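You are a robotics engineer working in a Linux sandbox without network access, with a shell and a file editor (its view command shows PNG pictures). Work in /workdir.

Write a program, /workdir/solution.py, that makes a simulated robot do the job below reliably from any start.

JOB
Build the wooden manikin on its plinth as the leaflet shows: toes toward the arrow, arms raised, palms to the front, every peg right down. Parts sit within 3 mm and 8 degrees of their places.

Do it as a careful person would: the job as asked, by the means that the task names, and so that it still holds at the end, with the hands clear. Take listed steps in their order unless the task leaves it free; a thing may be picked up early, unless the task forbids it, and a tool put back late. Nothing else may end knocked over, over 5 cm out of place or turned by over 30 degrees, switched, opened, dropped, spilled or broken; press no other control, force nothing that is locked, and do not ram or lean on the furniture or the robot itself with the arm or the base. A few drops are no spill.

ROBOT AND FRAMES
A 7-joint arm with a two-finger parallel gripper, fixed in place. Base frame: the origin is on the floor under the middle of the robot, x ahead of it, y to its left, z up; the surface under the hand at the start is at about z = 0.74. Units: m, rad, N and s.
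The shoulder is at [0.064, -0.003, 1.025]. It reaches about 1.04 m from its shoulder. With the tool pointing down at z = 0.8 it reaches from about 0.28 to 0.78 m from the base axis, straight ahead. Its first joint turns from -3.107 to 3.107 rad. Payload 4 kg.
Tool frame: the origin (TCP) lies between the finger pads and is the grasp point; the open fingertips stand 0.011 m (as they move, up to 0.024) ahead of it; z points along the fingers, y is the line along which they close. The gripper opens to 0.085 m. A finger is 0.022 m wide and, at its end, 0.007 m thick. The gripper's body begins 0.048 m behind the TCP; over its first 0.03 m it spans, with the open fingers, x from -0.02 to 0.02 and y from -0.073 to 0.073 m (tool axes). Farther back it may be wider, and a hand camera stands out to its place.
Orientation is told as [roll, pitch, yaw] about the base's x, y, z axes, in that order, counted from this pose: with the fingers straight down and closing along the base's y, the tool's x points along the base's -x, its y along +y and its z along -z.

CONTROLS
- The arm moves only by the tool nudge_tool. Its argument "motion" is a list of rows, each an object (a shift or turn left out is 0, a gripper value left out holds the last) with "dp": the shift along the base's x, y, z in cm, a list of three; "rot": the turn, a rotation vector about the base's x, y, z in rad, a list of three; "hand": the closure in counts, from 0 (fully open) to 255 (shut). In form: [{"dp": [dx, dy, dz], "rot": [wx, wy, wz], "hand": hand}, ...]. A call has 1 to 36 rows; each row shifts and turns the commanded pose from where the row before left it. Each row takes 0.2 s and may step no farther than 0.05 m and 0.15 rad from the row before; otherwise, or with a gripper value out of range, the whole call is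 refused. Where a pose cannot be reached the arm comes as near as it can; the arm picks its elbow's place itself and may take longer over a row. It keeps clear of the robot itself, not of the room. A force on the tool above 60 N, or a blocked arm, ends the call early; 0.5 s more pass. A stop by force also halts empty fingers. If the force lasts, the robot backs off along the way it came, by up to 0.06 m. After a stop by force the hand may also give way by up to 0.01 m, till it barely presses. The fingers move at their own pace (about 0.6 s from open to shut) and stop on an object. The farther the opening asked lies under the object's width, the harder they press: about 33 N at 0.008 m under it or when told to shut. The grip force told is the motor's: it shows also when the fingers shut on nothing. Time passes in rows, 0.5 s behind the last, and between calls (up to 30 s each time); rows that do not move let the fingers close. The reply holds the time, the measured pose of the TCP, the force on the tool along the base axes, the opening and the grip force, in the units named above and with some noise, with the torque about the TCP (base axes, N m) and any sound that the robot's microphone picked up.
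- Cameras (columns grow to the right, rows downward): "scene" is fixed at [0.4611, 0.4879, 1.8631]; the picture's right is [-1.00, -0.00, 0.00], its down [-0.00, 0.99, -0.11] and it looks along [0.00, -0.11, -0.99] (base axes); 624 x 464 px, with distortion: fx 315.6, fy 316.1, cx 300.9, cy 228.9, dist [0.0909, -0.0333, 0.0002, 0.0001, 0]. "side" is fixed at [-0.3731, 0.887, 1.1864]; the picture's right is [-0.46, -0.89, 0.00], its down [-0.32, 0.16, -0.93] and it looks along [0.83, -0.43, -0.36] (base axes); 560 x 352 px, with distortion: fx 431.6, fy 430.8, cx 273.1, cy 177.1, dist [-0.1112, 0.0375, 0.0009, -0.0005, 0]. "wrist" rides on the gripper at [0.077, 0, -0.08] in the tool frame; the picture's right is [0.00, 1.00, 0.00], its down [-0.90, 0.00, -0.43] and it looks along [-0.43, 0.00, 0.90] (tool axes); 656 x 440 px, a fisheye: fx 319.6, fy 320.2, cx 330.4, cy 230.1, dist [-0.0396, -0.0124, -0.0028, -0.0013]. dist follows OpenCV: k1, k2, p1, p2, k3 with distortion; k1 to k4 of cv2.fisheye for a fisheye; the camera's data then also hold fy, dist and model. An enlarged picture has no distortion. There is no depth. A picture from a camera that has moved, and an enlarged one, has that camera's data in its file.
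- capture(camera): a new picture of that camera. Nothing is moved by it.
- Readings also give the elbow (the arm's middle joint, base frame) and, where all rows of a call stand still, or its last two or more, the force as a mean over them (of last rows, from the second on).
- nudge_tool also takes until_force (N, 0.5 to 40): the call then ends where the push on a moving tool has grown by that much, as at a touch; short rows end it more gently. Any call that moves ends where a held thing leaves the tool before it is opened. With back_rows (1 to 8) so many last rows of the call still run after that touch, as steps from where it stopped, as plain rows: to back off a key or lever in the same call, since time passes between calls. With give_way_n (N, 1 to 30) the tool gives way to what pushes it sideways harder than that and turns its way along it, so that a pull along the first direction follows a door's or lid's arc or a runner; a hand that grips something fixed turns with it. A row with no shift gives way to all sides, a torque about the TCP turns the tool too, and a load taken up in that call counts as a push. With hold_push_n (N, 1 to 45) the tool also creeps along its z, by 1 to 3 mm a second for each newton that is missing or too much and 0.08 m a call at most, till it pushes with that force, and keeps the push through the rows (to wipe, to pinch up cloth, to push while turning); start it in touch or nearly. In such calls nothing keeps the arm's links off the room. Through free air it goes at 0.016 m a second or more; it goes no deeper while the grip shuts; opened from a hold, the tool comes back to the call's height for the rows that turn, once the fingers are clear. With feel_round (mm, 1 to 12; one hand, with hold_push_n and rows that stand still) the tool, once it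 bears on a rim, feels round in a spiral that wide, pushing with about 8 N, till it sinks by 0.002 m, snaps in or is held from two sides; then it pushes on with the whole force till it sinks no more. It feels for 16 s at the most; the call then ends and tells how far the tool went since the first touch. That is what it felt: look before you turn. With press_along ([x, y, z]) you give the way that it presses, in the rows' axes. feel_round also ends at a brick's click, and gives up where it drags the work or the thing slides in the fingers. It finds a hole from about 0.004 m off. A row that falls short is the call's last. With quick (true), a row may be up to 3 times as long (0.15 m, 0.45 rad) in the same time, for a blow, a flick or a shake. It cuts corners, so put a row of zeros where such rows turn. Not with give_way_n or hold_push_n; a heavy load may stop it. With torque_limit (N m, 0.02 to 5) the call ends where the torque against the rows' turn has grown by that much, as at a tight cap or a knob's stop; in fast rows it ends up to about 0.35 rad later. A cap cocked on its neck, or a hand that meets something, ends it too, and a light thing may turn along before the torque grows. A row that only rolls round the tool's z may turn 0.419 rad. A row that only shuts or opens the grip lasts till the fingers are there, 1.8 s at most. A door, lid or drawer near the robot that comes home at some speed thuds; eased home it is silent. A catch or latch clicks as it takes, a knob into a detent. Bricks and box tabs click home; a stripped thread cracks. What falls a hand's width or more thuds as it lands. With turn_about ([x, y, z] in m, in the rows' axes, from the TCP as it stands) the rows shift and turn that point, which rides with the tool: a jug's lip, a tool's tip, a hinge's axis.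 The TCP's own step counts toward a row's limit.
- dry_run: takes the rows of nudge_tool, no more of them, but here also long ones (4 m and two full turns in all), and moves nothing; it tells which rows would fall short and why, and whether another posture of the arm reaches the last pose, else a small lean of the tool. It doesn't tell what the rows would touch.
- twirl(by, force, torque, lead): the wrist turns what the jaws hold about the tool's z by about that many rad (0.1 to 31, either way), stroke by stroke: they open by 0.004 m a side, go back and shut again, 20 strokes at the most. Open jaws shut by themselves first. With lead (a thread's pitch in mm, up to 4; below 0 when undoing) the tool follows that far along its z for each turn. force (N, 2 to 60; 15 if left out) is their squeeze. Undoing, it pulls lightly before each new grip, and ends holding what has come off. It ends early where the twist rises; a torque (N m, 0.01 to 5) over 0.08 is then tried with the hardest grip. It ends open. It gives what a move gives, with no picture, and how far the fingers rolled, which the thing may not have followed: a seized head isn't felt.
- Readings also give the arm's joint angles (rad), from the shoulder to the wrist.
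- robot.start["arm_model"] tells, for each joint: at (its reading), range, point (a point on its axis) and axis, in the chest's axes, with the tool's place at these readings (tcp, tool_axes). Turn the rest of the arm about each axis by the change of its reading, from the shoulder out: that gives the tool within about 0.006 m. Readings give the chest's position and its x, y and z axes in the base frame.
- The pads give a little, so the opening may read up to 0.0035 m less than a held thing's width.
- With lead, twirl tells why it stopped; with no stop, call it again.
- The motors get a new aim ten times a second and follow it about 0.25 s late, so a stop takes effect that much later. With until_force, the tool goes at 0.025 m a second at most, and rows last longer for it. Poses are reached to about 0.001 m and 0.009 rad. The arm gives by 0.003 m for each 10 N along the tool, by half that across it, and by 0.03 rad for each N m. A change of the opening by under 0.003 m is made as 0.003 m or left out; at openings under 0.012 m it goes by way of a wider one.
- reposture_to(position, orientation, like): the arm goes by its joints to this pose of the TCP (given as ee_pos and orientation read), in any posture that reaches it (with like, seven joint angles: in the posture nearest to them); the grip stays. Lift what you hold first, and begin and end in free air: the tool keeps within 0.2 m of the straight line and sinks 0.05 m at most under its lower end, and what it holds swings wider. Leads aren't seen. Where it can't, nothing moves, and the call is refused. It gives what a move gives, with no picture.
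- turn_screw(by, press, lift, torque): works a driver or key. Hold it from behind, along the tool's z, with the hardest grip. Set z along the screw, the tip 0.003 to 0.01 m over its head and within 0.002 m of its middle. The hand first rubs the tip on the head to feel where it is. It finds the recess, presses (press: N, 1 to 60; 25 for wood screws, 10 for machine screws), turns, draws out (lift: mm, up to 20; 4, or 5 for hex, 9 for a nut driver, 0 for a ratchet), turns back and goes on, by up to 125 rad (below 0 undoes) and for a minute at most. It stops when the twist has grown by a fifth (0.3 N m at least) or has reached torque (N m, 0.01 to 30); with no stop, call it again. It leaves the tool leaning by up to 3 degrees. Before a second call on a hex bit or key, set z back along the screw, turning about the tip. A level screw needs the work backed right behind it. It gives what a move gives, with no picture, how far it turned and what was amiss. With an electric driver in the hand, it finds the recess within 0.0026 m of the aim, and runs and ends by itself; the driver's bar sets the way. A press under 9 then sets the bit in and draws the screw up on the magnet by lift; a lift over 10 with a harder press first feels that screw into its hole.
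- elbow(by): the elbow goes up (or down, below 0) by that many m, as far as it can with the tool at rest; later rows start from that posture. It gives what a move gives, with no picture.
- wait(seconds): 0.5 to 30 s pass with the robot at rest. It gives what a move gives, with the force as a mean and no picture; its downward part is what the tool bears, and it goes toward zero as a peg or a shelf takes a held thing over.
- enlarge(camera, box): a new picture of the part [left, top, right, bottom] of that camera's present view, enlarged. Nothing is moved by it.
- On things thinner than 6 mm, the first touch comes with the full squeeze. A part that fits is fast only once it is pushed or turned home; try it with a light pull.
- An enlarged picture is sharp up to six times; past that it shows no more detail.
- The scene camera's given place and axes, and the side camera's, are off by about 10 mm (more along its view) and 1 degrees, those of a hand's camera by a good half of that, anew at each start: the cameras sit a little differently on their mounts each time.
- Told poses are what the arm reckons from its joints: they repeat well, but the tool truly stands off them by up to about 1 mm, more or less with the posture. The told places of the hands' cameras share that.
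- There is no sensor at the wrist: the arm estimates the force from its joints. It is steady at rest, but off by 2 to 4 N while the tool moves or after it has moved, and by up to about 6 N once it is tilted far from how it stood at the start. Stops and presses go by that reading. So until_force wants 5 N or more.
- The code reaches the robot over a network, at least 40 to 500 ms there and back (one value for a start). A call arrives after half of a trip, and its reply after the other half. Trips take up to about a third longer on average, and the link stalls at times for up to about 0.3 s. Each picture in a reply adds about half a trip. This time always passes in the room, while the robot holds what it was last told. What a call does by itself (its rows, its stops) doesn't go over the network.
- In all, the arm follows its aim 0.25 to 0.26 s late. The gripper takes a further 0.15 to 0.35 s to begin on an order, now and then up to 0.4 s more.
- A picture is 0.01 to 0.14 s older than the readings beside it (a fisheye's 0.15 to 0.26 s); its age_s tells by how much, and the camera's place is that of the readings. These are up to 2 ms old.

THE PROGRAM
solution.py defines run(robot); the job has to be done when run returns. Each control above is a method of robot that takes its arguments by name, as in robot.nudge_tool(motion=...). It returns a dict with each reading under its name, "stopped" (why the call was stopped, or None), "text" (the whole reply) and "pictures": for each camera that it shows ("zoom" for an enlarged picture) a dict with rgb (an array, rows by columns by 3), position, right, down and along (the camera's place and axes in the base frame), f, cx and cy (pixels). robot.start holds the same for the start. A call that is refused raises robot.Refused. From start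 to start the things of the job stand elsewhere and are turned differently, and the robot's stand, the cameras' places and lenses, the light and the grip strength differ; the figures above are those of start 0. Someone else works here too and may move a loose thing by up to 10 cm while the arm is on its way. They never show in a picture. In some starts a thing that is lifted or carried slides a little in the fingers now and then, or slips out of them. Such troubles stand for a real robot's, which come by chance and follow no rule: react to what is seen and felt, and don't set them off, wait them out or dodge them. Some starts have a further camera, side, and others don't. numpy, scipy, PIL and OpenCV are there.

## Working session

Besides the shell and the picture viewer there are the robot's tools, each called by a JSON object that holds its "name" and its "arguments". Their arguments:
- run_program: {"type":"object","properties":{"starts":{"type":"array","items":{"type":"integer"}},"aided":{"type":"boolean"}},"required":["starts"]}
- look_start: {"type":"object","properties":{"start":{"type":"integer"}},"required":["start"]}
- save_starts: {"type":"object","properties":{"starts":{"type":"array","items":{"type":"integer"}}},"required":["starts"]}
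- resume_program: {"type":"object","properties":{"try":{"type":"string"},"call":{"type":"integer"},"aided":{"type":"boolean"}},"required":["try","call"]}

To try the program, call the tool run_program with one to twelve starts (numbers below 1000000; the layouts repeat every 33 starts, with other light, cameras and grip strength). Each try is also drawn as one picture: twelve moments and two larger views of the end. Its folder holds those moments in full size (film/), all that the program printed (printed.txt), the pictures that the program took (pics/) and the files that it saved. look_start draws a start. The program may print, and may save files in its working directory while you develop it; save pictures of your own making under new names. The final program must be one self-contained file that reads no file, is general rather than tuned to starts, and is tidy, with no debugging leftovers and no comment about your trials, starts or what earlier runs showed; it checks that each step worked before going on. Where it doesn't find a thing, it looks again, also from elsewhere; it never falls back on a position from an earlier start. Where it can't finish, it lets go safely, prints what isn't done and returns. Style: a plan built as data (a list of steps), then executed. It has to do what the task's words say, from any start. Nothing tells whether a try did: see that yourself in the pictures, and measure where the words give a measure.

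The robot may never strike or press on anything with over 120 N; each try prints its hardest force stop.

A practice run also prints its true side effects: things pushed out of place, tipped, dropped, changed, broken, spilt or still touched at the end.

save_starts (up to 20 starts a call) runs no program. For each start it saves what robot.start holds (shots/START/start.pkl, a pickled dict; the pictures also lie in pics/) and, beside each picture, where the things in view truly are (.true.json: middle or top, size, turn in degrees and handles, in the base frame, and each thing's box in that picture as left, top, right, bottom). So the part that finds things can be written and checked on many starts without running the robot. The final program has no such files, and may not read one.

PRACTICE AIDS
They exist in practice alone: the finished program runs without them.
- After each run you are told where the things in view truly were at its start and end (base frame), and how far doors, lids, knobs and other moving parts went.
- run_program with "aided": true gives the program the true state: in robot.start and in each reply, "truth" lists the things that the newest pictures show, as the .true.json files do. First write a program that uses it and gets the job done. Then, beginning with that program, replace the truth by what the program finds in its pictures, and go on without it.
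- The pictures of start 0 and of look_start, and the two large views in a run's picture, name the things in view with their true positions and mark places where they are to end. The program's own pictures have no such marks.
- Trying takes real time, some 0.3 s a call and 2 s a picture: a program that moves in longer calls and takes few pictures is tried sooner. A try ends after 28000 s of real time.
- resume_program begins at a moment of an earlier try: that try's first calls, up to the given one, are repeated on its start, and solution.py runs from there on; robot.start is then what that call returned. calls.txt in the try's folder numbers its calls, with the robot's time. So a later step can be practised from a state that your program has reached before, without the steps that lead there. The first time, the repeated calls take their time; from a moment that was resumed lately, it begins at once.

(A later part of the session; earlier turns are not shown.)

```bash
cd /workdir; cat dev/src/00_head.py dev/src/10_models.py
```

```text
"""Builds the wooden manikin on its plinth, in the leaflet's order.

The hand camera is calibrated on the plinth, and every part is found by fitting its outline to
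enlarged pictures. Each step of PLAN takes one part, measures it in the fingers, pushes its peg
home and looks whether it sits. Lengths are in metres, except in the part drawings (millimetres).
Poses are 4 x 4 matrices in the base frame.
"""
import copy
import itertools
from collections import Counter
from contextlib import suppress
from dataclasses import dataclass
from functools import cached_property, lru_cache

import cv2
import numpy as np
from scipy import ndimage
from scipy.spatial import ConvexHull, cKDTree
from scipy.spatial.transform import Rotation

MM = 0.001
DEG = np.pi / 180
X, Y, Z = np.eye(3)
DOWN = np.diag([-1.0, 1.0, -1.0])


class Trouble(Exception):
    """A step did not work, and may be tried again."""


class NoWay(Trouble):
    """The arm cannot get to a pose from where it is."""


class TimeUp(Exception):
    """The work has taken so long that it is given up."""


# ---------------------------------------------------------------- geometry

def unit(v):
    v = np.asarray(v, float)
    return v / np.linalg.norm(v, axis=-1, keepdims=True)


def turn(vector):
    return cv2.Rodrigues(np.asarray(vector, float))[0]


def turn_vector(R):
    return Rotation.from_matrix(R).as_rotvec()


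def pose(R=np.eye(3), p=(0, 0, 0)):
    T = np.eye(4)
    T[:3, :3], T[:3, 3] = R, p
    return T


def flat_pose(x, y, z, yaw=0.0):
    return pose(turn(Z * yaw), (x, y, z))


def inverse(T):
    return pose(T[:3, :3].T, -T[:3, :3].T @ T[:3, 3])


def apply(T, points):
    return np.asarray(points) @ T[:3, :3].T + T[:3, 3]


def shifted(T, shift):
    return pose(T[:3, :3], T[:3, 3] + shift)


def moved(T, step, pivot):
    """A pose turned about a pivot by a step's first half, and shifted by its second."""
    R = turn(step[:3])
    return pose(R @ T[:3, :3], R @ (T[:3, 3] - pivot) + pivot + step[3:])


def difference(A, B):
    """The turn vector and the shift that lead from pose B to pose A."""
    return turn_vector(A[:3, :3] @ B[:3, :3].T), A[:3, 3] - B[:3, 3]


def tipped_up(direction):
    """The shortest turn that takes a direction to the vertical."""
    direction = unit(direction)
    axis = np.cross(direction, Z)
    sine = np.linalg.norm(axis)
    return turn((axis / sine if sine > 1e-9 else X) * np.arctan2(sine, direction[2]))


def heading(v):
    return float(np.arctan2(v[1], v[0]))


def wrapped(angle, period=2 * np.pi):
    return (angle + period / 2) % period - period / 2


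def thinned(points, cell):
    """One of the points from each cell of a grid."""
    keys = np.round(points / cell).astype(np.int64) @ 100000 ** np.arange(points.shape[1])
    return points[np.unique(keys, return_index=True)[1]]


def box_corners(low, high):
    return np.array(list(itertools.product(*zip(low, high))), float)


def skin(corners, cell):
    """Points all over the convex hull of some corners."""
    points = [corners]
    for a, b, c in corners[ConvexHull(corners).simplices]:
        n = int(max(np.linalg.norm([b - a, c - a, c - b], axis=1)) / cell * 1.5) + 1
        i, j = np.triu_indices(n + 1)
        points.append(a + np.outer(i, b - a) / n + np.outer(j - i, c - a) / n)
    return thinned(np.vstack(points), cell)


def faces(corners):
    """The planes (normal, offset) that bound the convex hull of some corners."""
    planes = ConvexHull(corners).equations
    return planes[np.unique(np.round(planes * (300, 300, 300, 20000)), axis=0, return_index=True)[1]]


def beyond(planes, points):
    """How far points lie outside a convex solid; less than the truth off its edges."""
    return (points @ planes[:, :3].T + planes[:, 3]).max(-1)


def crosses(planes, eye, points):
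    """Whether the line of sight to each point runs through a convex solid."""
    start = planes[:, :3] @ eye + planes[:, 3]
    rate = (points - eye) @ planes[:, :3].T + 1e-12
    share = -start / rate
    enter = np.where(rate < 0, share, 0).max(1)
    return enter < np.where(rate > 0, share, 1).min(1).clip(None, 1)


# ---------------------------------------------------------------- the parts
# A part's origin is the root of its peg, z runs up the figure and the figure faces -y.

TABLE = 0.74
TRAY_HEIGHT = 17.5 * MM
PLINTH_HEIGHT = 20 * MM
PEG = 10.5 * MM
LEAFLET = np.array([(x, y, z) for y in (-0.22, 0.22) for x, z in ((-0.008, 0), (0.15, 0.25), (0.24, 0.25), (0.24, 0))])
MOUTH, BORE, CHAMFER = 3.75 * MM, 2.95 * MM, 0.8 * MM


def turned(rings, squash=1.0):
    """A turned piece from (height, radius) pairs; squash flattens it from front to back."""
    a = np.arange(32) * np.pi / 16
    return np.vstack([np.c_[r * np.cos(a), r * squash * np.sin(a), np.full(32, z)] for z, r in rings])


def ball(x, z, radius, top):
    a = np.linspace(-1.5, np.arcsin((top - z) / radius), 13)
    return turned(zip(z + radius * np.sin(a), radius * np.cos(a))) + X * x


def peg(x=0):
    return np.vstack([box_corners((x - 3, -3, -10.1), (x + 3, 3, 0)),
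                      box_corners((x - 2.6, -2.6, -10.5), (x + 2.6, 2.6, -10.1))])


def shoe(sections, bevel=1.8):
    """A bevelled block from (y, half width at the sole, half width at the top, height) sections."""
    points = []
    for i, (y, sole, top, height) in enumerate(sections):
        inward = -1 if i == 0 else 1 if i == len(sections) - 1 else 0
        for width, z, up in ((sole, 0, 1), (top, height, -1)):
            for a, b, c in bevel * np.array([(0, 1, 1), (1, 1, 0), (1, 0, 1), (.3, 1, .3), (.42, .42, .42)]):
                points += [(side * (width - a), y + inward * b, z + up * c) for side in (-1, 1)]
    return np.array(points)


def steady_ups(pieces):
    """The directions that can point up when a body of convex pieces rests on a flat top."""
    hulls = [ConvexHull(piece) for piece in pieces]
    weight = np.average([skin(piece, 3 * MM).mean(0) for piece in pieces], 0, [hull.volume for hull in hulls])
    hull = ConvexHull(np.vstack(pieces))
    spokes, normals = hull.points[hull.simplices] - weight, hull.equations[:, :3]
    sides = np.einsum('ijk,ik->ij', np.cross(spokes, np.roll(spokes, 1, 1)), normals)
    return -normals[(sides > -1e-9).all(1) | (sides < 1e-9).all(1)]


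@dataclass(eq=False)
class Kind:
    name: str
    pieces: list      # convex pieces
    sockets: list     # the middle of each socket's mouth
    ways: int         # in how many turns about z it looks the same
    rests: list       # directions that point up when it lies or stands on a flat top
    grips: list       # (point, closing line, cost)
    spindle: tuple = ((0, 0, 0), Z)     # the point and line about which it may roll in the fingers

    def __post_init__(self):
        self.pieces = [np.asarray(piece, float) * MM for piece in self.pieces]
        self.sockets = [np.array(socket, float) * MM for socket in self.sockets]
        self.grips = [(np.array(point) * MM, unit(line), cost) for point, line, cost in self.grips]
        self.corners = np.vstack(self.pieces)
        self.middle = (self.corners.min(0) + self.corners.max(0)) / 2
        self.skin = np.vstack([skin(piece, 2.5 * MM) for piece in self.pieces])
        self.sparse_skin = thinned(self.skin, 7 * MM)
        self.faces = [faces(piece) for piece in self.pieces]
        self.radius = np.linalg.norm(self.corners - self.middle, axis=1).max()
        self.turns = [flat_pose(0, 0, 0, 2 * np.pi * k / self.ways) for k in range(self.ways)]
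        self.steady = steady_ups(self.pieces)
        self.lies = [self.steady[np.argmax(self.steady @ up)] for up in self.rests]
        self.rests = thinned(np.array([T[:3, :3] @ up for up in self.lies for T in self.turns]), 0.3)

    def rolled(self, angle):
        return moved(np.eye(4), np.r_[unit(self.spindle[1]) * angle, 0, 0, 0], np.array(self.spindle[0]) * MM)

    def resting(self, up, yaw, x=0.0, y=0.0):
        """Its pose on the table with a direction of its own pointing up, and its middle over a place."""
        R = turn(Z * yaw) @ tipped_up(up)
        return pose(R, (*((x, y) - (R @ self.middle)[:2]), TABLE - (self.corners @ R[2]).min()))


def all_round(point, cost, axis=Z):
    """Grips across a round piece, closing from any side."""
    return [(point, turn(unit(axis) * a) @ Y, cost) for a in np.arange(12) * np.pi / 12]


END_TO_END = ((0, 0, 10), Z, 1.0)

TRAYS = [Kind(name, [box_corners((-x / 2, -y / 2, -TRAY_HEIGHT / MM), (x / 2, y / 2, 0))], [], 2, [Z], [])
         for name, x, y in (('long tray', 250, 150), ('short tray', 230, 150), ('small tray', 110, 50))]
PLINTH = Kind('plinth', [box_corners((-70, -52.5, -20), (70, 52.5, 0))],
              [(-17, 7.5, 0), (17, 7.5, 0)], 1, [Z], [])
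ARROW = np.array([(-12, -38, 0), (12, -38, 0), (0, -50, 0)]) * MM
FOOT = Kind('foot',
            [shoe([(11, 7, 6.7, 14.3), (-8.1, 8.2, 7.8, 14.4), (-28.1, 10.2, 9.7, 8.7), (-40.2, 6.5, 6.2, 5.8)]),
             ball(0, 21.2, 8, 26), peg()],
            [(0, 0, 26)], 1, [(0, .28, .96), X, -X, (0, -.83, .56), -Y],
            [((0, -2, 8), X, 0), ((0, -27, 4.5), X, 0.6), ((0, 0, 3.5), Y, 0.8), END_TO_END,
             ((0, -18, 6), (0, -.14, 1), 0.8), ((0, -27, 4.5), (0, -.13, 1), 0.8), *all_round((0, 0, 21.2), 0.6)])
SHIN = Kind('shin', [turned([(0, 6.25), (16, 8.45), (37.8, 9.05), (53, 7.2)]), ball(0, 58.7, 9.05, 64), peg()],
            [(0, 0, 64)], 4, [Z, X], [*all_round((0, 0, 37.8), 0), *all_round((0, 0, 58.7), 0.8), END_TO_END])
THIGH = Kind('thigh', [turned([(0, 7.85), (16.4, 11.05), (39.1, 12.2), (54.5, 9.8)]), ball(0, 59.7, 10.5, 66), peg()],
             [(0, 0, 66)], 4, [Z, X], [*all_round((0, 0, 39.1), 0), *all_round((0, 0, 59.7), 0.8), END_TO_END])
HIPS = Kind('hips',
            [turned([(0, 26.1), (6.4, 29.4), (19.7, 27.5), (23.8, 26.1), (36.5, 19.1)], .62),
             ball(0, 39, 15, 48), peg(-17), peg(17)],
            [(0, 0, 48)], 2, [Z, Y], [((0, 0, 8), Y, 0), ((0, 0, 8), X, 0.5), *all_round((0, 0, 39), 0.9)])
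CHEST = Kind('chest',
             [turned([(0, 16), (8, 21), (27.4, 27.3), (36.5, 28.3), (41.4, 27), (46.6, 20.1)], .64),
              ball(0, 53.3, 8, 58), ball(-35, 43.6, 9, 49), ball(35, 43.6, 9, 49), peg()],
             [(0, 0, 58), (-35, 0, 49), (35, 0, 49)], 2, [Z, (0, 1, .21)],
             [((0, 0, 35), Y, 0), ((0, 0, 31), X, 0.6), END_TO_END, *all_round((0, 0, 53.3), 1.1)])
HEAD = Kind('head',
            [turned([(5.6, 5.9), (14.3, 12.2), (17.4, 13.8), (29.7, 16.5), (34.1, 16.7), (42.2, 13.9),
                     (45.4, 12.05), (48.1, 8.75), (50.6, 2.5)]), turned([(0, 6.2), (6.6, 6.2)]), peg()],
            [], 4, [Z, (1, 0, .25)], [*all_round((0, 0, 32.5), 0), END_TO_END])
UPPER_ARM = Kind('upper arm',
                 [turned([(0, 7.25), (13, 8.2), (29.2, 7.15), (41.2, 5.85)]) @ turn(Y * 75.5 * DEG).T + (5.55, 0, 9.55),
                  turned([(0, 6.8), (5.9, 9.1), (9.5, 9), (14.4, 7.75), (17.9, 3.35), (18.3, .5)]),
                  ball(52, 23.7, 8, 28.5), peg()],
                 [(52, 0, 28.5)], 1,
                 [(-.45, 0, .89), *((x, side * y, z) for x, y, z in ((-.13, .93, .34), Y, (.2, .6, -.8)) for side in (1, -1))],
                 [((0, 0, 7.5), Y, 0), ((0, 0, 8), (52, 0, 15.7), 1.0), ((0, 0, 8), Z, 1.2),
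                  *all_round((19, 0, 13), 0.3, (4, 0, 1)), *all_round((52, 0, 23.7), 1.5)],
                 ((19, 0, 13), (4, 0, 1)))
FOREARM = Kind('forearm', [turned([(0, 6.45), (10.6, 7.7), (24.6, 7.55), (34.5, 6.1)]), ball(0, 41.5, 7.5, 46), peg()],
               [(0, 0, 46)], 4, [Z, X], [*all_round((0, 0, 24.6), 0), *all_round((0, 0, 41.5), 0.8), END_TO_END])
HAND = Kind('hand', [turned([(0, 7.5), (12.1, 10.8), (24.6, 10.05), (28.2, 9.1), (36, 4.05)], .55), peg()],
            [], 2, [Z, Y],
            [((0, 0, 19), Y, 0), ((0, 0, 17), X, 1.2), END_TO_END, *(((0, 0, 17), (1, y, 0), 1.4) for y in (-.15, .15))])
KINDS = (FOOT, SHIN, THIGH, HIPS, CHEST, HEAD, UPPER_ARM, FOREARM, HAND)


@dataclass(eq=False)
class Part:
    kind: Kind
    pose: np.ndarray

    @property
    def middle(self):
        return apply(self.pose, self.kind.middle)

    @property
    def pieces(self):
        return [apply(self.pose, piece) for piece in self.kind.pieces]

    @property
    def skin(self):
        return apply(self.pose, self.kind.skin)


# ---------------------------------------------------------------- the gripper, in the tool's frame

FULL_OPENING = 0.085
PAD_LENGTH, PAD_WIDTH = 37.5 * MM, 22 * MM


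def fingertip(opening):
    """How far the fingertips stand ahead of the TCP."""
    return np.sqrt(0.0575 ** 2 - (opening / 2 - 0.0055) ** 2) - 0.033


@lru_cache(maxsize=None)
def gripper_shape(opening_mm):
    w, tip = opening_mm / 2, fingertip(opening_mm * MM) / MM
    swing = np.arcsin((42.5 - 5.5) / 57.5) - np.arcsin((w - 5.5) / 57.5) - 0.13
    hinge = np.array([30.6 + 31.8 * np.cos(swing), -83 + 31.8 * np.sin(swing)])
    outlines = [(11, [(w, tip), (w + 7.5, tip), (w + 14.5, tip - 25), (w + 14.5, tip - 38), (w, tip - 38)]),
                (13.5, [(w + 2, tip - 37), (w + 16, tip - 33), (w + 32, tip - 47), (w + 2, tip - 50)]),
                (20, [(w + 2, tip - 40), (w + 32, tip - 47), hinge + (7, 0), (37, -95), (7, -80)])]
    pieces = [np.array([(x, side * y, z) for x in (-half, half) for y, z in outline])
              for half, outline in outlines for side in (-1, 1)]
    pieces += [box_corners((-31, -25, -95), (31, 25, -60)),
               turned([(-85, 39), (-140, 39), (-155, 46), (-310, 46)])[::4] * (1.05, 1.05, 1),
               box_corners((-58, -18, -114), (0, 18, -74)),
               box_corners((0, -45, -165), (73, 45, -135)),
               np.vstack([box_corners((64, -14, -108), (100, 14, -83)), box_corners((30, -8, -125), (40, 8, -100))])]
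    pieces = [piece * MM for piece in pieces]
    return pieces, [faces(piece) for piece in pieces]


def gripper(opening):
    """The convex pieces of the fingers, the body and the camera, and their faces."""
    return gripper_shape(round(opening / MM * 2) / 2)


class Shape:
    """The gripper and what it holds, as convex pieces that each keep a margin around them."""

    MARGINS = np.array([0, 0, 1, 1, 3, 3, 3, 8, 8, 8, 8]) * MM

    def __init__(self, opening, held=None):
        pieces, planes = gripper(opening)
        margins = list(self.MARGINS)
        if held:
            box = apply(held.pose, box_corners(held.kind.corners.min(0), held.kind.corners.max(0)))
            pieces, planes, margins = pieces + [box], planes + [faces(box)], margins + [0]
        self.planes = np.vstack([p - (0, 0, 0, margin) for p, margin in zip(planes, margins)])
        self.starts = np.cumsum([0] + [len(p) for p in planes[:-1]])
        self.corners = np.vstack(pieces)
        self.margins = np.repeat(margins, [len(piece) for piece in pieces])
        self.low, self.high = self.corners.min(0) - 0.04, self.corners.max(0) + 0.04

    def lowest(self, tools):
        """The height of its lowest point at some tool poses."""
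        return (tools[..., 2, :3] @ self.corners.T - self.margins).min(-1) + tools[..., 2, 3]

    def gap(self, points):
        """Its distance from some points in the tool's frame, up to 0.04 m."""
        points = points[((points > self.low) & (points < self.high)).all(1)]
        sides = self.planes[:, :3] @ points.T + self.planes[:, 3:]
        return np.maximum.reduceat(sides, self.starts).min(initial=0.04)
```

```bash
cd /workdir; cat dev/src/20_vision.py
```

```text
# ---------------------------------------------------------------- pictures

def project(lens, local):
    """Pixels of points that are given in a camera's own axes."""
    xy, z = local[..., :2], local[..., 2:]
    if lens.get('model') == 'fisheye':
        r = np.linalg.norm(xy, axis=-1, keepdims=True) + 1e-9
        angle = np.arctan2(r, z).clip(0, 1.3)
        xy = xy / r * angle * np.polyval([*lens['dist'][::-1], 1], angle ** 2)
    else:
        xy = xy / np.maximum(z, 1e-3)
        if 'dist' in lens:
            r2 = (xy ** 2).sum(-1, keepdims=True).clip(0, 1.5)
            xy = xy * (1 + r2 * (lens['dist'][0] + r2 * lens['dist'][1]))
    return xy * (lens['f'], lens.get('fy', lens['f'])) + (lens['cx'], lens['cy'])


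def told_pose(picture):
    axes = np.c_[picture['right'], picture['down'], picture['along']]
    return pose(Rotation.from_matrix(axes).as_matrix(), picture['position'])


def sample(image, pixels, outside=0):
    """An image's values at an array of pixels."""
    count = pixels.size // 2
    rows = np.resize(pixels.astype(np.float32), (count // 256 + 1, 256, 2))
    values = cv2.remap(image, rows, None, cv2.INTER_LINEAR, borderValue=(outside,) * 3)
    return values.reshape(-1, *image.shape[2:])[:count].reshape(pixels.shape[:-1] + image.shape[2:]).astype(np.float32)


def soft(x):
    return np.clip(0.5 + x, 0, 1)


def warmth(rgb):
    red, _, blue = np.moveaxis(rgb.astype(np.float32), -1, 0)
    return (red - blue) / (red + blue + 20)


def warm_map(rgb, cast=0.0):
    """1 where a pixel has the warm colour of wood, else 0; cast is the warmth that is merely the light's."""
    return soft((warmth(rgb) - 0.11 - cast) / 0.05)


def wood_map(rgb, on_table=False, on_tray=False, on_plinth=False):
    """How much each pixel looks like a wooden part (0 to 1), given what the pixels have behind them.

    Wood is warm in colour, or burnt out, or tinted by the table in the shade. The parts are warmer than a grey tray
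    is in the same light, and yellower than the plinth.
    """
    red, green, blue = np.moveaxis(rgb.astype(np.float32), -1, 0)
    white = max(np.percentile(green[::3, ::3], 99.9), 225)
    grey = warmth(rgb)[on_tray & (red < 0.85 * white)]
    cast = np.float32(0.7 * max(np.percentile(np.r_[grey[grey < 0.15], 0], 80), 0)) * on_tray
    burnt = soft((red - 0.94 * white) / 10) * soft((red - green + 7) / 6) * np.clip((green - blue) / 34, 0.55, 1)
    bright = soft((red - 0.8 * white) / 20) * on_table + soft((red - 0.9 * white) / 14) * on_tray
    tinted = 0.42 * soft(((red + 10) / (blue + 10) - 0.85) / 0.06) * soft((red - 50) / 15) * on_table
    wood = np.maximum.reduce([warm_map(rgb, cast), burnt, bright * soft((red - green + 10) / 8), tinted])
    if np.any(on_plinth):
        hue = ((green - blue) / np.maximum(red - blue, 25))[on_plinth]
        limit = np.clip(np.percentile(hue, 30) + 0.09, 0.42, 0.48) + 0.12 * soft((red[on_plinth] / white - 0.75) / 0.4)
        wood[on_plinth] *= soft((hue - limit) / 0.05)
    return wood


def table_map(rgb, paling=0.06):
    """1 where a pixel has the table's blue-green, else 0; paling is how much of its colour it may lose in the sun."""
    red, green, _ = np.moveaxis(rgb.astype(np.float32), -1, 0)
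    return soft(((green - red) / (green + red + 20) - 0.075 + paling * soft((green - 200) / 60)) / 0.02)


class Posture:
    """The arm at one moment. Its errors are the camera's turn and shift on its mount, and five joints' zeros."""

    USUAL_ERRORS = np.repeat((0.012, 0.008, 0.0015), (3, 3, 5))

    def __init__(self, reply, model):
        self.told = pose(Rotation.from_euler('xyz', reply['orientation']).as_matrix() @ DOWN, reply['ee_pos'])
        self.opening = reply['opening']
        T, motions = pose(p=reply['chest position']), []
        for at, point, axis, angle in zip(model['at'], model['point'], np.array(model['axis']), reply['joint angles']):
            motions.append(np.r_[T[:3, :3] @ axis, np.cross(T[:3, :3] @ axis, self.told[:3, 3] - apply(T, point))])
            R = turn(axis * (angle - at))
            T = T @ pose(R, point - R @ point)
        self.motions = np.transpose(motions[1:6])

    def tool(self, errors):
        return moved(self.told, self.motions @ errors[6:], self.told[:3, 3])

    def camera(self, errors, mount):
        return self.tool(errors) @ pose(turn(errors[:3]), errors[3:6]) @ mount


class View:
    """A picture of the hand camera."""

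    def __init__(self, picture, posture, errors):
        self.lens = {key: value for key, value in picture.items() if key != 'rgb'}
        self.rgb = cv2.GaussianBlur(picture['rgb'], (0, 0), 1.0)
        self.raw = picture['rgb']  # dev
        self.wood = wood_map(self.rgb)
        self.size = np.array(self.rgb.shape[1::-1])
        self.posture, self.opening = posture, posture.opening
        self.hiding = []                # parts that were in the fingers when it was taken
        self.mount = inverse(posture.told) @ told_pose(picture)
        self.correct(errors)

    def correct(self, errors):
        self.errors = errors  # dev
        self.tool, self.pose = self.posture.tool(errors), self.posture.camera(errors, self.mount)
        self.eye = self.pose[:3, 3]

    def carried_to(self, tool):
        """The same picture of a held part, had it been taken at another pose of the tool."""
        view = copy.copy(self)
        view.tool, view.pose = tool, tool @ inverse(self.tool) @ self.pose
        view.eye = view.pose[:3, 3]
        return view

    def local(self, points):
        return (points - self.eye) @ self.pose[:3, :3]

    def pixels(self, points):
        return project(self.lens, self.local(points))

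    def rays(self, step):
        """The lines of sight of every so many pixels, as rows by columns."""
        lens = self.lens
        at = np.dstack(np.meshgrid(*[np.arange(step // 2, n, step) for n in self.size]))
        flat = (at - (lens['cx'], lens['cy'])) / lens['f']
        off = np.linalg.norm(flat, axis=2, keepdims=True) + 1e-9
        slopes = np.tan(np.linspace(0, 1.3, 200))
        shown = (project(lens, np.outer(slopes, X) + Z)[:, 0] - lens['cx']) / lens['f']
        return np.dstack([flat / off * np.interp(off, shown, slopes), np.ones(off.shape)]) @ self.pose[:3, :3].T

    def scale(self, point):
        """Pixels per metre at a point."""
        return self.lens['f'] / max(self.local(point)[2], 0.01)

    def covered(self, pieces, margin=0):
        """The pixels that some convex pieces cover."""
        mask = np.zeros(self.wood.shape, np.uint8)
        for piece in pieces:
            if self.local(piece)[:, 2].max() > 0.01:
                cv2.fillConvexPoly(mask, cv2.convexHull(self.pixels(piece).clip(-9999, 9999).astype(np.int32)), 1)
        return cv2.dilate(mask, np.ones((2 * margin + 1,) * 2, np.uint8)) > 0

    def unknown(self, parts=(), margin=3):
        """The pixels that tell nothing new: those of the fingers and of known parts, and the lens's dark rim."""
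        pieces = [apply(self.tool, piece) for piece in gripper(self.opening)[0][:7]]
        mask = self.covered(pieces + [piece for part in parts for piece in part.pieces], margin)
        if 'dist' in self.lens:
            rows, columns = np.indices(mask.shape)
            mask |= np.hypot(columns - self.lens['cx'], rows - self.lens['cy']) > 0.97 * self.lens['f']
        return mask

    def shows(self, points, others=()):
        """Which points lie in the picture, and neither behind the fingers nor behind other parts."""
        at = self.pixels(points)
        seen = ((at > 3) & (at < self.size - 4)).all(1)
        back = inverse(self.tool)
        for planes in gripper(self.opening)[1][:7]:
            seen &= ~crosses(planes, apply(back, self.eye), apply(back, points))
        for other in (*others, *self.hiding):
            rays = unit(points - self.eye)
            if (np.linalg.norm(np.cross(other.middle - self.eye, rays), axis=1) < other.kind.radius).any():
                back = inverse(other.pose)
                for planes in other.kind.faces:
                    seen &= ~crosses(planes + (0, 0, 0, 0.2 * MM), apply(back, self.eye), apply(back, points))
        return seen


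# ---------------------------------------------------------------- fitting outlines

def outline(view, part, spacing):
    """Points on a part's outline (in its own frame), their normals in the picture, and their pieces."""
    hulls = []
    for piece in part.kind.pieces:
        at = view.pixels(apply(part.pose, piece))
        order = cv2.convexHull(at.astype(np.float32), returnPoints=False).ravel()
        sides = np.roll(at[order], -1, 0) - at[order]
        lengths = np.linalg.norm(sides, axis=1) + 1e-9
        hulls.append((piece[order], at[order], sides, lengths, sides[:, ::-1] * (1, -1) / lengths[:, None]))
    found = []
    for k, (corners, at, sides, lengths, normals) in enumerate(hulls):
        run = np.r_[0, np.cumsum(lengths)]
        stops = np.arange(0.5, min(run[-1] / spacing, 600)) * (run[-1] / 600 if run[-1] > 600 * spacing else spacing)
        stops = stops[stops < run[-1]]
        j = np.searchsorted(run, stops) - 1
        share = ((stops - run[j]) / lengths[j])[:, None]
        here, keep = at[j] + sides[j] * share, np.ones(len(j), bool)
        for m, (_, other, _, _, outward) in enumerate(hulls):
            if m != k:
                keep &= (here @ outward.T - (other * outward).sum(1)).max(1) > 1.5
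        points = corners[j] * (1 - share) + np.roll(corners, -1, 0)[j] * share
        found.append(np.c_[points, normals[j], np.full(len(j), k)][keep])
    found = np.vstack(found)
    return found[:, :3], found[:, 3:5], found[:, 5].astype(int)


def find_edges(view, at, normals, reach, rough):
    """How many pixels along each normal the wood ends, and how clear that edge is (0 to 1)."""
    steps = np.linspace(-1.5, 1.5, 36) * reach
    grid = at[:, None] + normals[:, None] * steps[:, None]
    sums = np.cumsum(sample(view.wood if rough else view.rgb, grid), axis=1)
    fall = (2 * sums[:, 5:-6] - sums[:, :-11] - sums[:, 10:-1]) / 5
    places = (steps[5:-6] + steps[6:-5]) / 2
    if rough:
        strength = fall
    else:
        strength = np.linalg.norm(fall, axis=2)
        warmer = fall[..., 0] - fall[..., 2] > -0.1 * strength
        strength = strength * np.where(warmer, 1, 0.25) / 25
    best = (strength * np.exp(-0.6 * (places / reach) ** 2)).argmax(1)
    j = best.clip(1, len(places) - 2)
    a, b, c = (strength[np.arange(len(at)), j + k] for k in (-1, 0, 1))
    fine = np.clip((a - c) / (2 * (a - 2 * b + c) - 1e-6), -1, 1)
    return places[j] + fine * (steps[1] - steps[0]), np.clip((b - 0.15) * 1.6, 0, 1) * (best == j)


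def edge_misses(view, part, reach, others=()):
    """For the visible outline: points, their pieces, the ways in which they can be seen to move,
    how far off the picture's edges lie that way, and how clear these are."""
    scale = view.scale(part.middle)
    points, normals, pieces = outline(view, part, max(3.0, reach * scale / 3))
    points = apply(part.pose, points)
    seen = view.shows(points, others) & (points[:, 2] > TABLE - 4 * MM)
    points, normals, pieces = points[seen], normals[seen], pieces[seen]
    if not len(points):
        return points, pieces, points, np.zeros(0), np.zeros(0)
    local = view.local(points)
    misses, clear = find_edges(view, view.pixels(points), normals, max(3.0, reach * scale), reach > 2 * MM)
    ways = np.c_[normals, -(normals * local[:, :2]).sum(1) / local[:, 2]] @ view.pose[:3, :3].T
    return points, pieces, ways, misses * local[:, 2] / view.lens['f'], clear


SQUARE = np.array([(1, 1, 0), (-1, 1, 0), (-1, -1, 0), (1, -1, 0)])
SOCKET_WEIGHT = 30        # a socket that is seen clearly counts as so many points of an outline


def crease_votes(view, part, others, creases, turns, shifts, lift=0.0):
    """How well some straight creases of a part meet edges, for shifts in the picture by turns about its axis.

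    The creases are (starts, ends); lift is how far above them the view has to be free.
    """
    starts, ends = creases
    share = np.linspace(0.15, 0.85, 7)[:, None, None]
    points, ahead = (np.concatenate([(starts + (ends - starts) * s).reshape(-1, 3) @ turn(Z * t).T for t in turns])
                     for s in (share, share + 0.05))
    seen = view.shows(apply(part.pose, points + Z * lift), others)
    for planes in part.kind.faces:
        seen &= ~crosses(planes + (0, 0, 0, 0.25 * MM), apply(inverse(part.pose), view.eye), points + Z * lift)
    pixels = max(1.0, 0.22 * MM * view.scale(part.middle))
    at = view.pixels(apply(part.pose, points))
    normals = unit(view.pixels(apply(part.pose, ahead)) - at + 1e-9)[:, ::-1] * (pixels, -pixels)
    one, other = (sample(view.rgb, at + shifts[:, None] * pixels + side * normals) for side in (1, -1))
    contrast = np.linalg.norm(one - other, axis=2) / (np.linalg.norm(one + other, axis=2) + 60)
    votes = (np.sqrt(np.minimum(contrast, 0.25)) - 0.12) * seen
    return votes.reshape(len(shifts), len(turns), -1).sum(2), pixels


def socket_creases(socket):
    rings = [socket + SQUARE * MOUTH, socket + SQUARE * BORE - Z * CHAMFER]
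    return np.vstack(rings), np.vstack([np.roll(ring, 1, 0) for ring in rings])


def facing_sockets(view, part):
    eye = apply(inverse(part.pose), view.eye)
    return [socket for socket in part.kind.sockets if unit(eye - socket)[2] > 0.3]


def socket_misses(view, part, reach, others):
    """Like edge_misses, for the middles of the sockets that face the camera."""
    n = int(np.clip(reach, 0.8 * MM, 2.5 * MM) / (0.15 * MM))
    shifts = np.dstack(np.meshgrid(*[np.arange(-n, n + 1) * 0.7] * 2)).reshape(-1, 2)
    found = []
    for socket in facing_sockets(view, part):
        votes, pixels = crease_votes(view, part, others, socket_creases(socket), [0], shifts, 1.2 * MM)
        votes = votes[:, 0]
        peak = np.maximum(votes - 0.85 * votes.max(), 1e-9) * (np.abs(shifts - shifts[votes.argmax()]).max(1) < 1.5)
        point = apply(part.pose, socket)
        local = view.local(point)
        ways = np.c_[np.eye(2), -local[:2] / local[2]] @ view.pose[:3, :3].T
        misses = np.average(shifts, 0, peak) * pixels / view.scale(point)
        found += [np.r_[point, way, miss, SOCKET_WEIGHT * np.clip(votes.max() / 4 - 1.5, 0, 1)] for way, miss in zip(ways, misses)]
    found = np.reshape(found, (-1, 8))
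    return found[:, :3], None, found[:, 3:6], found[:, 6], found[:, 7]


def weights(misses, clear, reach):
    """Robust weights: an edge that lies far off counts for little."""
    spread = max(reach * 0.45, 0.15 * MM)
    return clear / (1 + (misses / spread) ** 2) ** 2 / spread ** 2 / 4


WIDE = (9, 9, 6, 6, 4, 2.5, 2.5, 1.2, 1.2, 0.6, 0.4)
NEAR = (4, 2.5, 1.5, 1.2, 0.8, 0.5, 0.4, 0.4)
FINE = (1.5, 1, 0.6, 0.4, 0.4)


def slack(turns, shifts, axes=np.eye(3)):
    """The stiffness that lets a fit turn by so many degrees about some axes, and shift by so many mm along them."""
    both = np.kron(np.eye(2), axes)
    return both @ np.diag(np.r_[np.ones(3) * turns * DEG, np.ones(3) * shifts * MM] ** -2.0) @ both.T


def fit(part, views, others=(), reaches=NEAR, stiffness=slack(12, 20), pivot=None, sockets=False):
    """The part where its outline, and its sockets if asked, best meet the edges in some pictures.

    The search narrows through reaches (mm). The stiffness holds it at a pivot of its own, else at its middle.
    """
    start, part = part, Part(part.kind, part.pose)
    pivot = part.kind.middle if pivot is None else pivot
    for reach in np.array(reaches) * MM:
        centre = apply(part.pose, pivot)
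        away = np.r_[difference(part.pose, start.pose)[0], centre - apply(start.pose, pivot)]
        H, g = stiffness + np.diag(np.repeat((0.08, reach), 3) ** -2.0), -stiffness @ away
        for view, measure in itertools.product(views, [edge_misses] + [socket_misses] * int(sockets and reach < 3 * MM)):
            points, _, ways, misses, clear = measure(view, part, reach, others)
            J = np.c_[np.cross(points - centre, ways), ways]
            w = weights(misses, clear, reach)
            H, g = H + J.T @ (J * w[:, None]), g + J.T @ (w * misses)
        part.pose = moved(part.pose, np.linalg.solve(H, g), centre)
    return part


def support(part, views, others=(), piece=None):
    """The share of a part's visible outline, or of one piece's, that lies on an edge."""
    hits = total = 0.0
    for view in views:
        _, pieces, _, misses, clear = edge_misses(view, part, 1.0 * MM, others)
        use = slice(None) if piece is None else pieces == piece
        near = max(0.3 * MM, 1.3 / view.scale(part.middle))
        hits += (np.minimum(2 * clear, 1) * np.exp(-0.5 * (misses / near) ** 2))[use].sum()
        total += len(misses[use])
    return hits / (total + 5)


def presence(part, views, others=()):
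    """The support, lessened where the pictures show little wood within a part's outline."""
    points = apply(part.pose, part.kind.sparse_skin)
    wood = np.concatenate([sample(view.wood, view.pixels(points))[view.shows(points, others)] for view in views])
    return support(part, views, others) * (1 if part.kind is PLINTH else min(wood.sum() / (0.4 * len(wood) + 0.1), 1))


def lenient_support(part, views, others=()):
    """The support when each picture may be a little out of line with the others."""
    return np.mean([support(fit(part, [view], others, NEAR[1:4] + FINE * 2, slack(6, 3)), [view], others) for view in views])


def polished(part, views, others):
    """The best of many fine fits around a doubtful pose, and its support; these heed edges alone, and not colour."""
    best = (part, support(part, views, others))
    for step in np.random.default_rng(0).normal(0, np.repeat((0.15, 2 * MM), 3), (30, 6)):
        seen = fit(Part(part.kind, moved(best[0].pose, step, best[0].middle)), views[-3:], others, (2, 2, 2) + FINE)
        best = max(best, (seen, support(seen, views, others)), key=lambda f: f[1])
    return best


def socket_support(part, views, others=()):
    """How well a part's sockets lie on sockets in some pictures (0 to 1)."""
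    found = np.hstack([socket_misses(view, part, 1 * MM, others)[3:] for view in views])
    return np.sum(found[1] / SOCKET_WEIGHT * np.exp(-0.5 * (found[0] / (0.35 * MM)) ** 2)) / max(found.shape[1], 1)


def square_scores(part, view, others, turns):
    """For some turns of a round part about its axis, how well its square socket and peg meet edges."""
    root = SQUARE * 3 * MM
    tip = root - Z * 10.1 * MM
    groups = [((np.vstack([tip, tip]), np.vstack([np.roll(tip, 1, 0), root])), 0.0)]
    groups += [(socket_creases(socket), 1.2 * MM) for socket in facing_sockets(view, part)]
    shifts = np.array(list(itertools.product((-0.8, 0, 0.8), repeat=2)))
    return sum(crease_votes(view, part, others, creases, turns, shifts, lift)[0].max(0) for creases, lift in groups)


def squared(part, views, others=(), doubt=np.inf):
    """A round part turned about its axis as its square socket and peg show, and how clearly they do.

    doubt is how far off its present turn may be.
    """
    if part.kind.ways < 4:
        return part, np.inf
    turns = np.arange(-45, 45, 1.5) * DEG
    scores = sum(square_scores(part, view, others, turns) for view in views)
    scores = ndimage.gaussian_filter1d(scores, 1.3, mode='wrap') - 0.5 * np.minimum((turns / doubt) ** 2, 4)
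    k = scores.argmax()
    a, b, c = scores[[k - 1, k, (k + 1) % len(turns)]]
    best = turns[k] + 0.75 * DEG * (a - c) / (a - 2 * b + c - 1e-9)
    lead = b - scores[np.abs(wrapped(turns - best, np.pi / 2)) > 0.2].max()
    return Part(part.kind, part.pose @ flat_pose(0, 0, 0, best)), lead


def calibrate(sightings, errors, reaches):
    """Fits the arm's errors together with the poses of (part, views) pairs; gives the errors."""
    size = 6 * len(sightings)
    for reach in np.array(reaches) * MM:
        H = np.diag(np.r_[np.tile(np.repeat((0.1, 0.02), 3), len(sightings)), Posture.USUAL_ERRORS] ** -2.0)
        g = np.r_[np.zeros(size), -errors / Posture.USUAL_ERRORS ** 2]
        for k, (part, views) in enumerate(sightings):
            own = np.r_[6 * k:6 * k + 6, size:len(g)]
            for view in views:
                view.correct(errors)
                points, _, ways, misses, clear = edge_misses(view, part, reach)
                tool = -np.c_[np.cross(points - view.tool[:3, 3], ways), ways]
                J = np.c_[np.cross(points - part.middle, ways), ways,
                          tool @ np.kron(np.eye(2), view.tool[:3, :3]), tool @ view.posture.motions]
                w = weights(misses, clear, reach) * 100 / max(len(points), 100)
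                H[np.ix_(own, own)] += J.T @ (J * w[:, None])
                g[own] += J.T @ (w * misses)
        steps = np.linalg.solve(H, g)
        for (part, _), step in zip(sightings, steps[:size].reshape(-1, 6)):
            part.pose = moved(part.pose, step, part.middle)
        errors = errors + steps[size:]
    for _, views in sightings:
        for view in views:
            view.correct(errors)
    return errors
```

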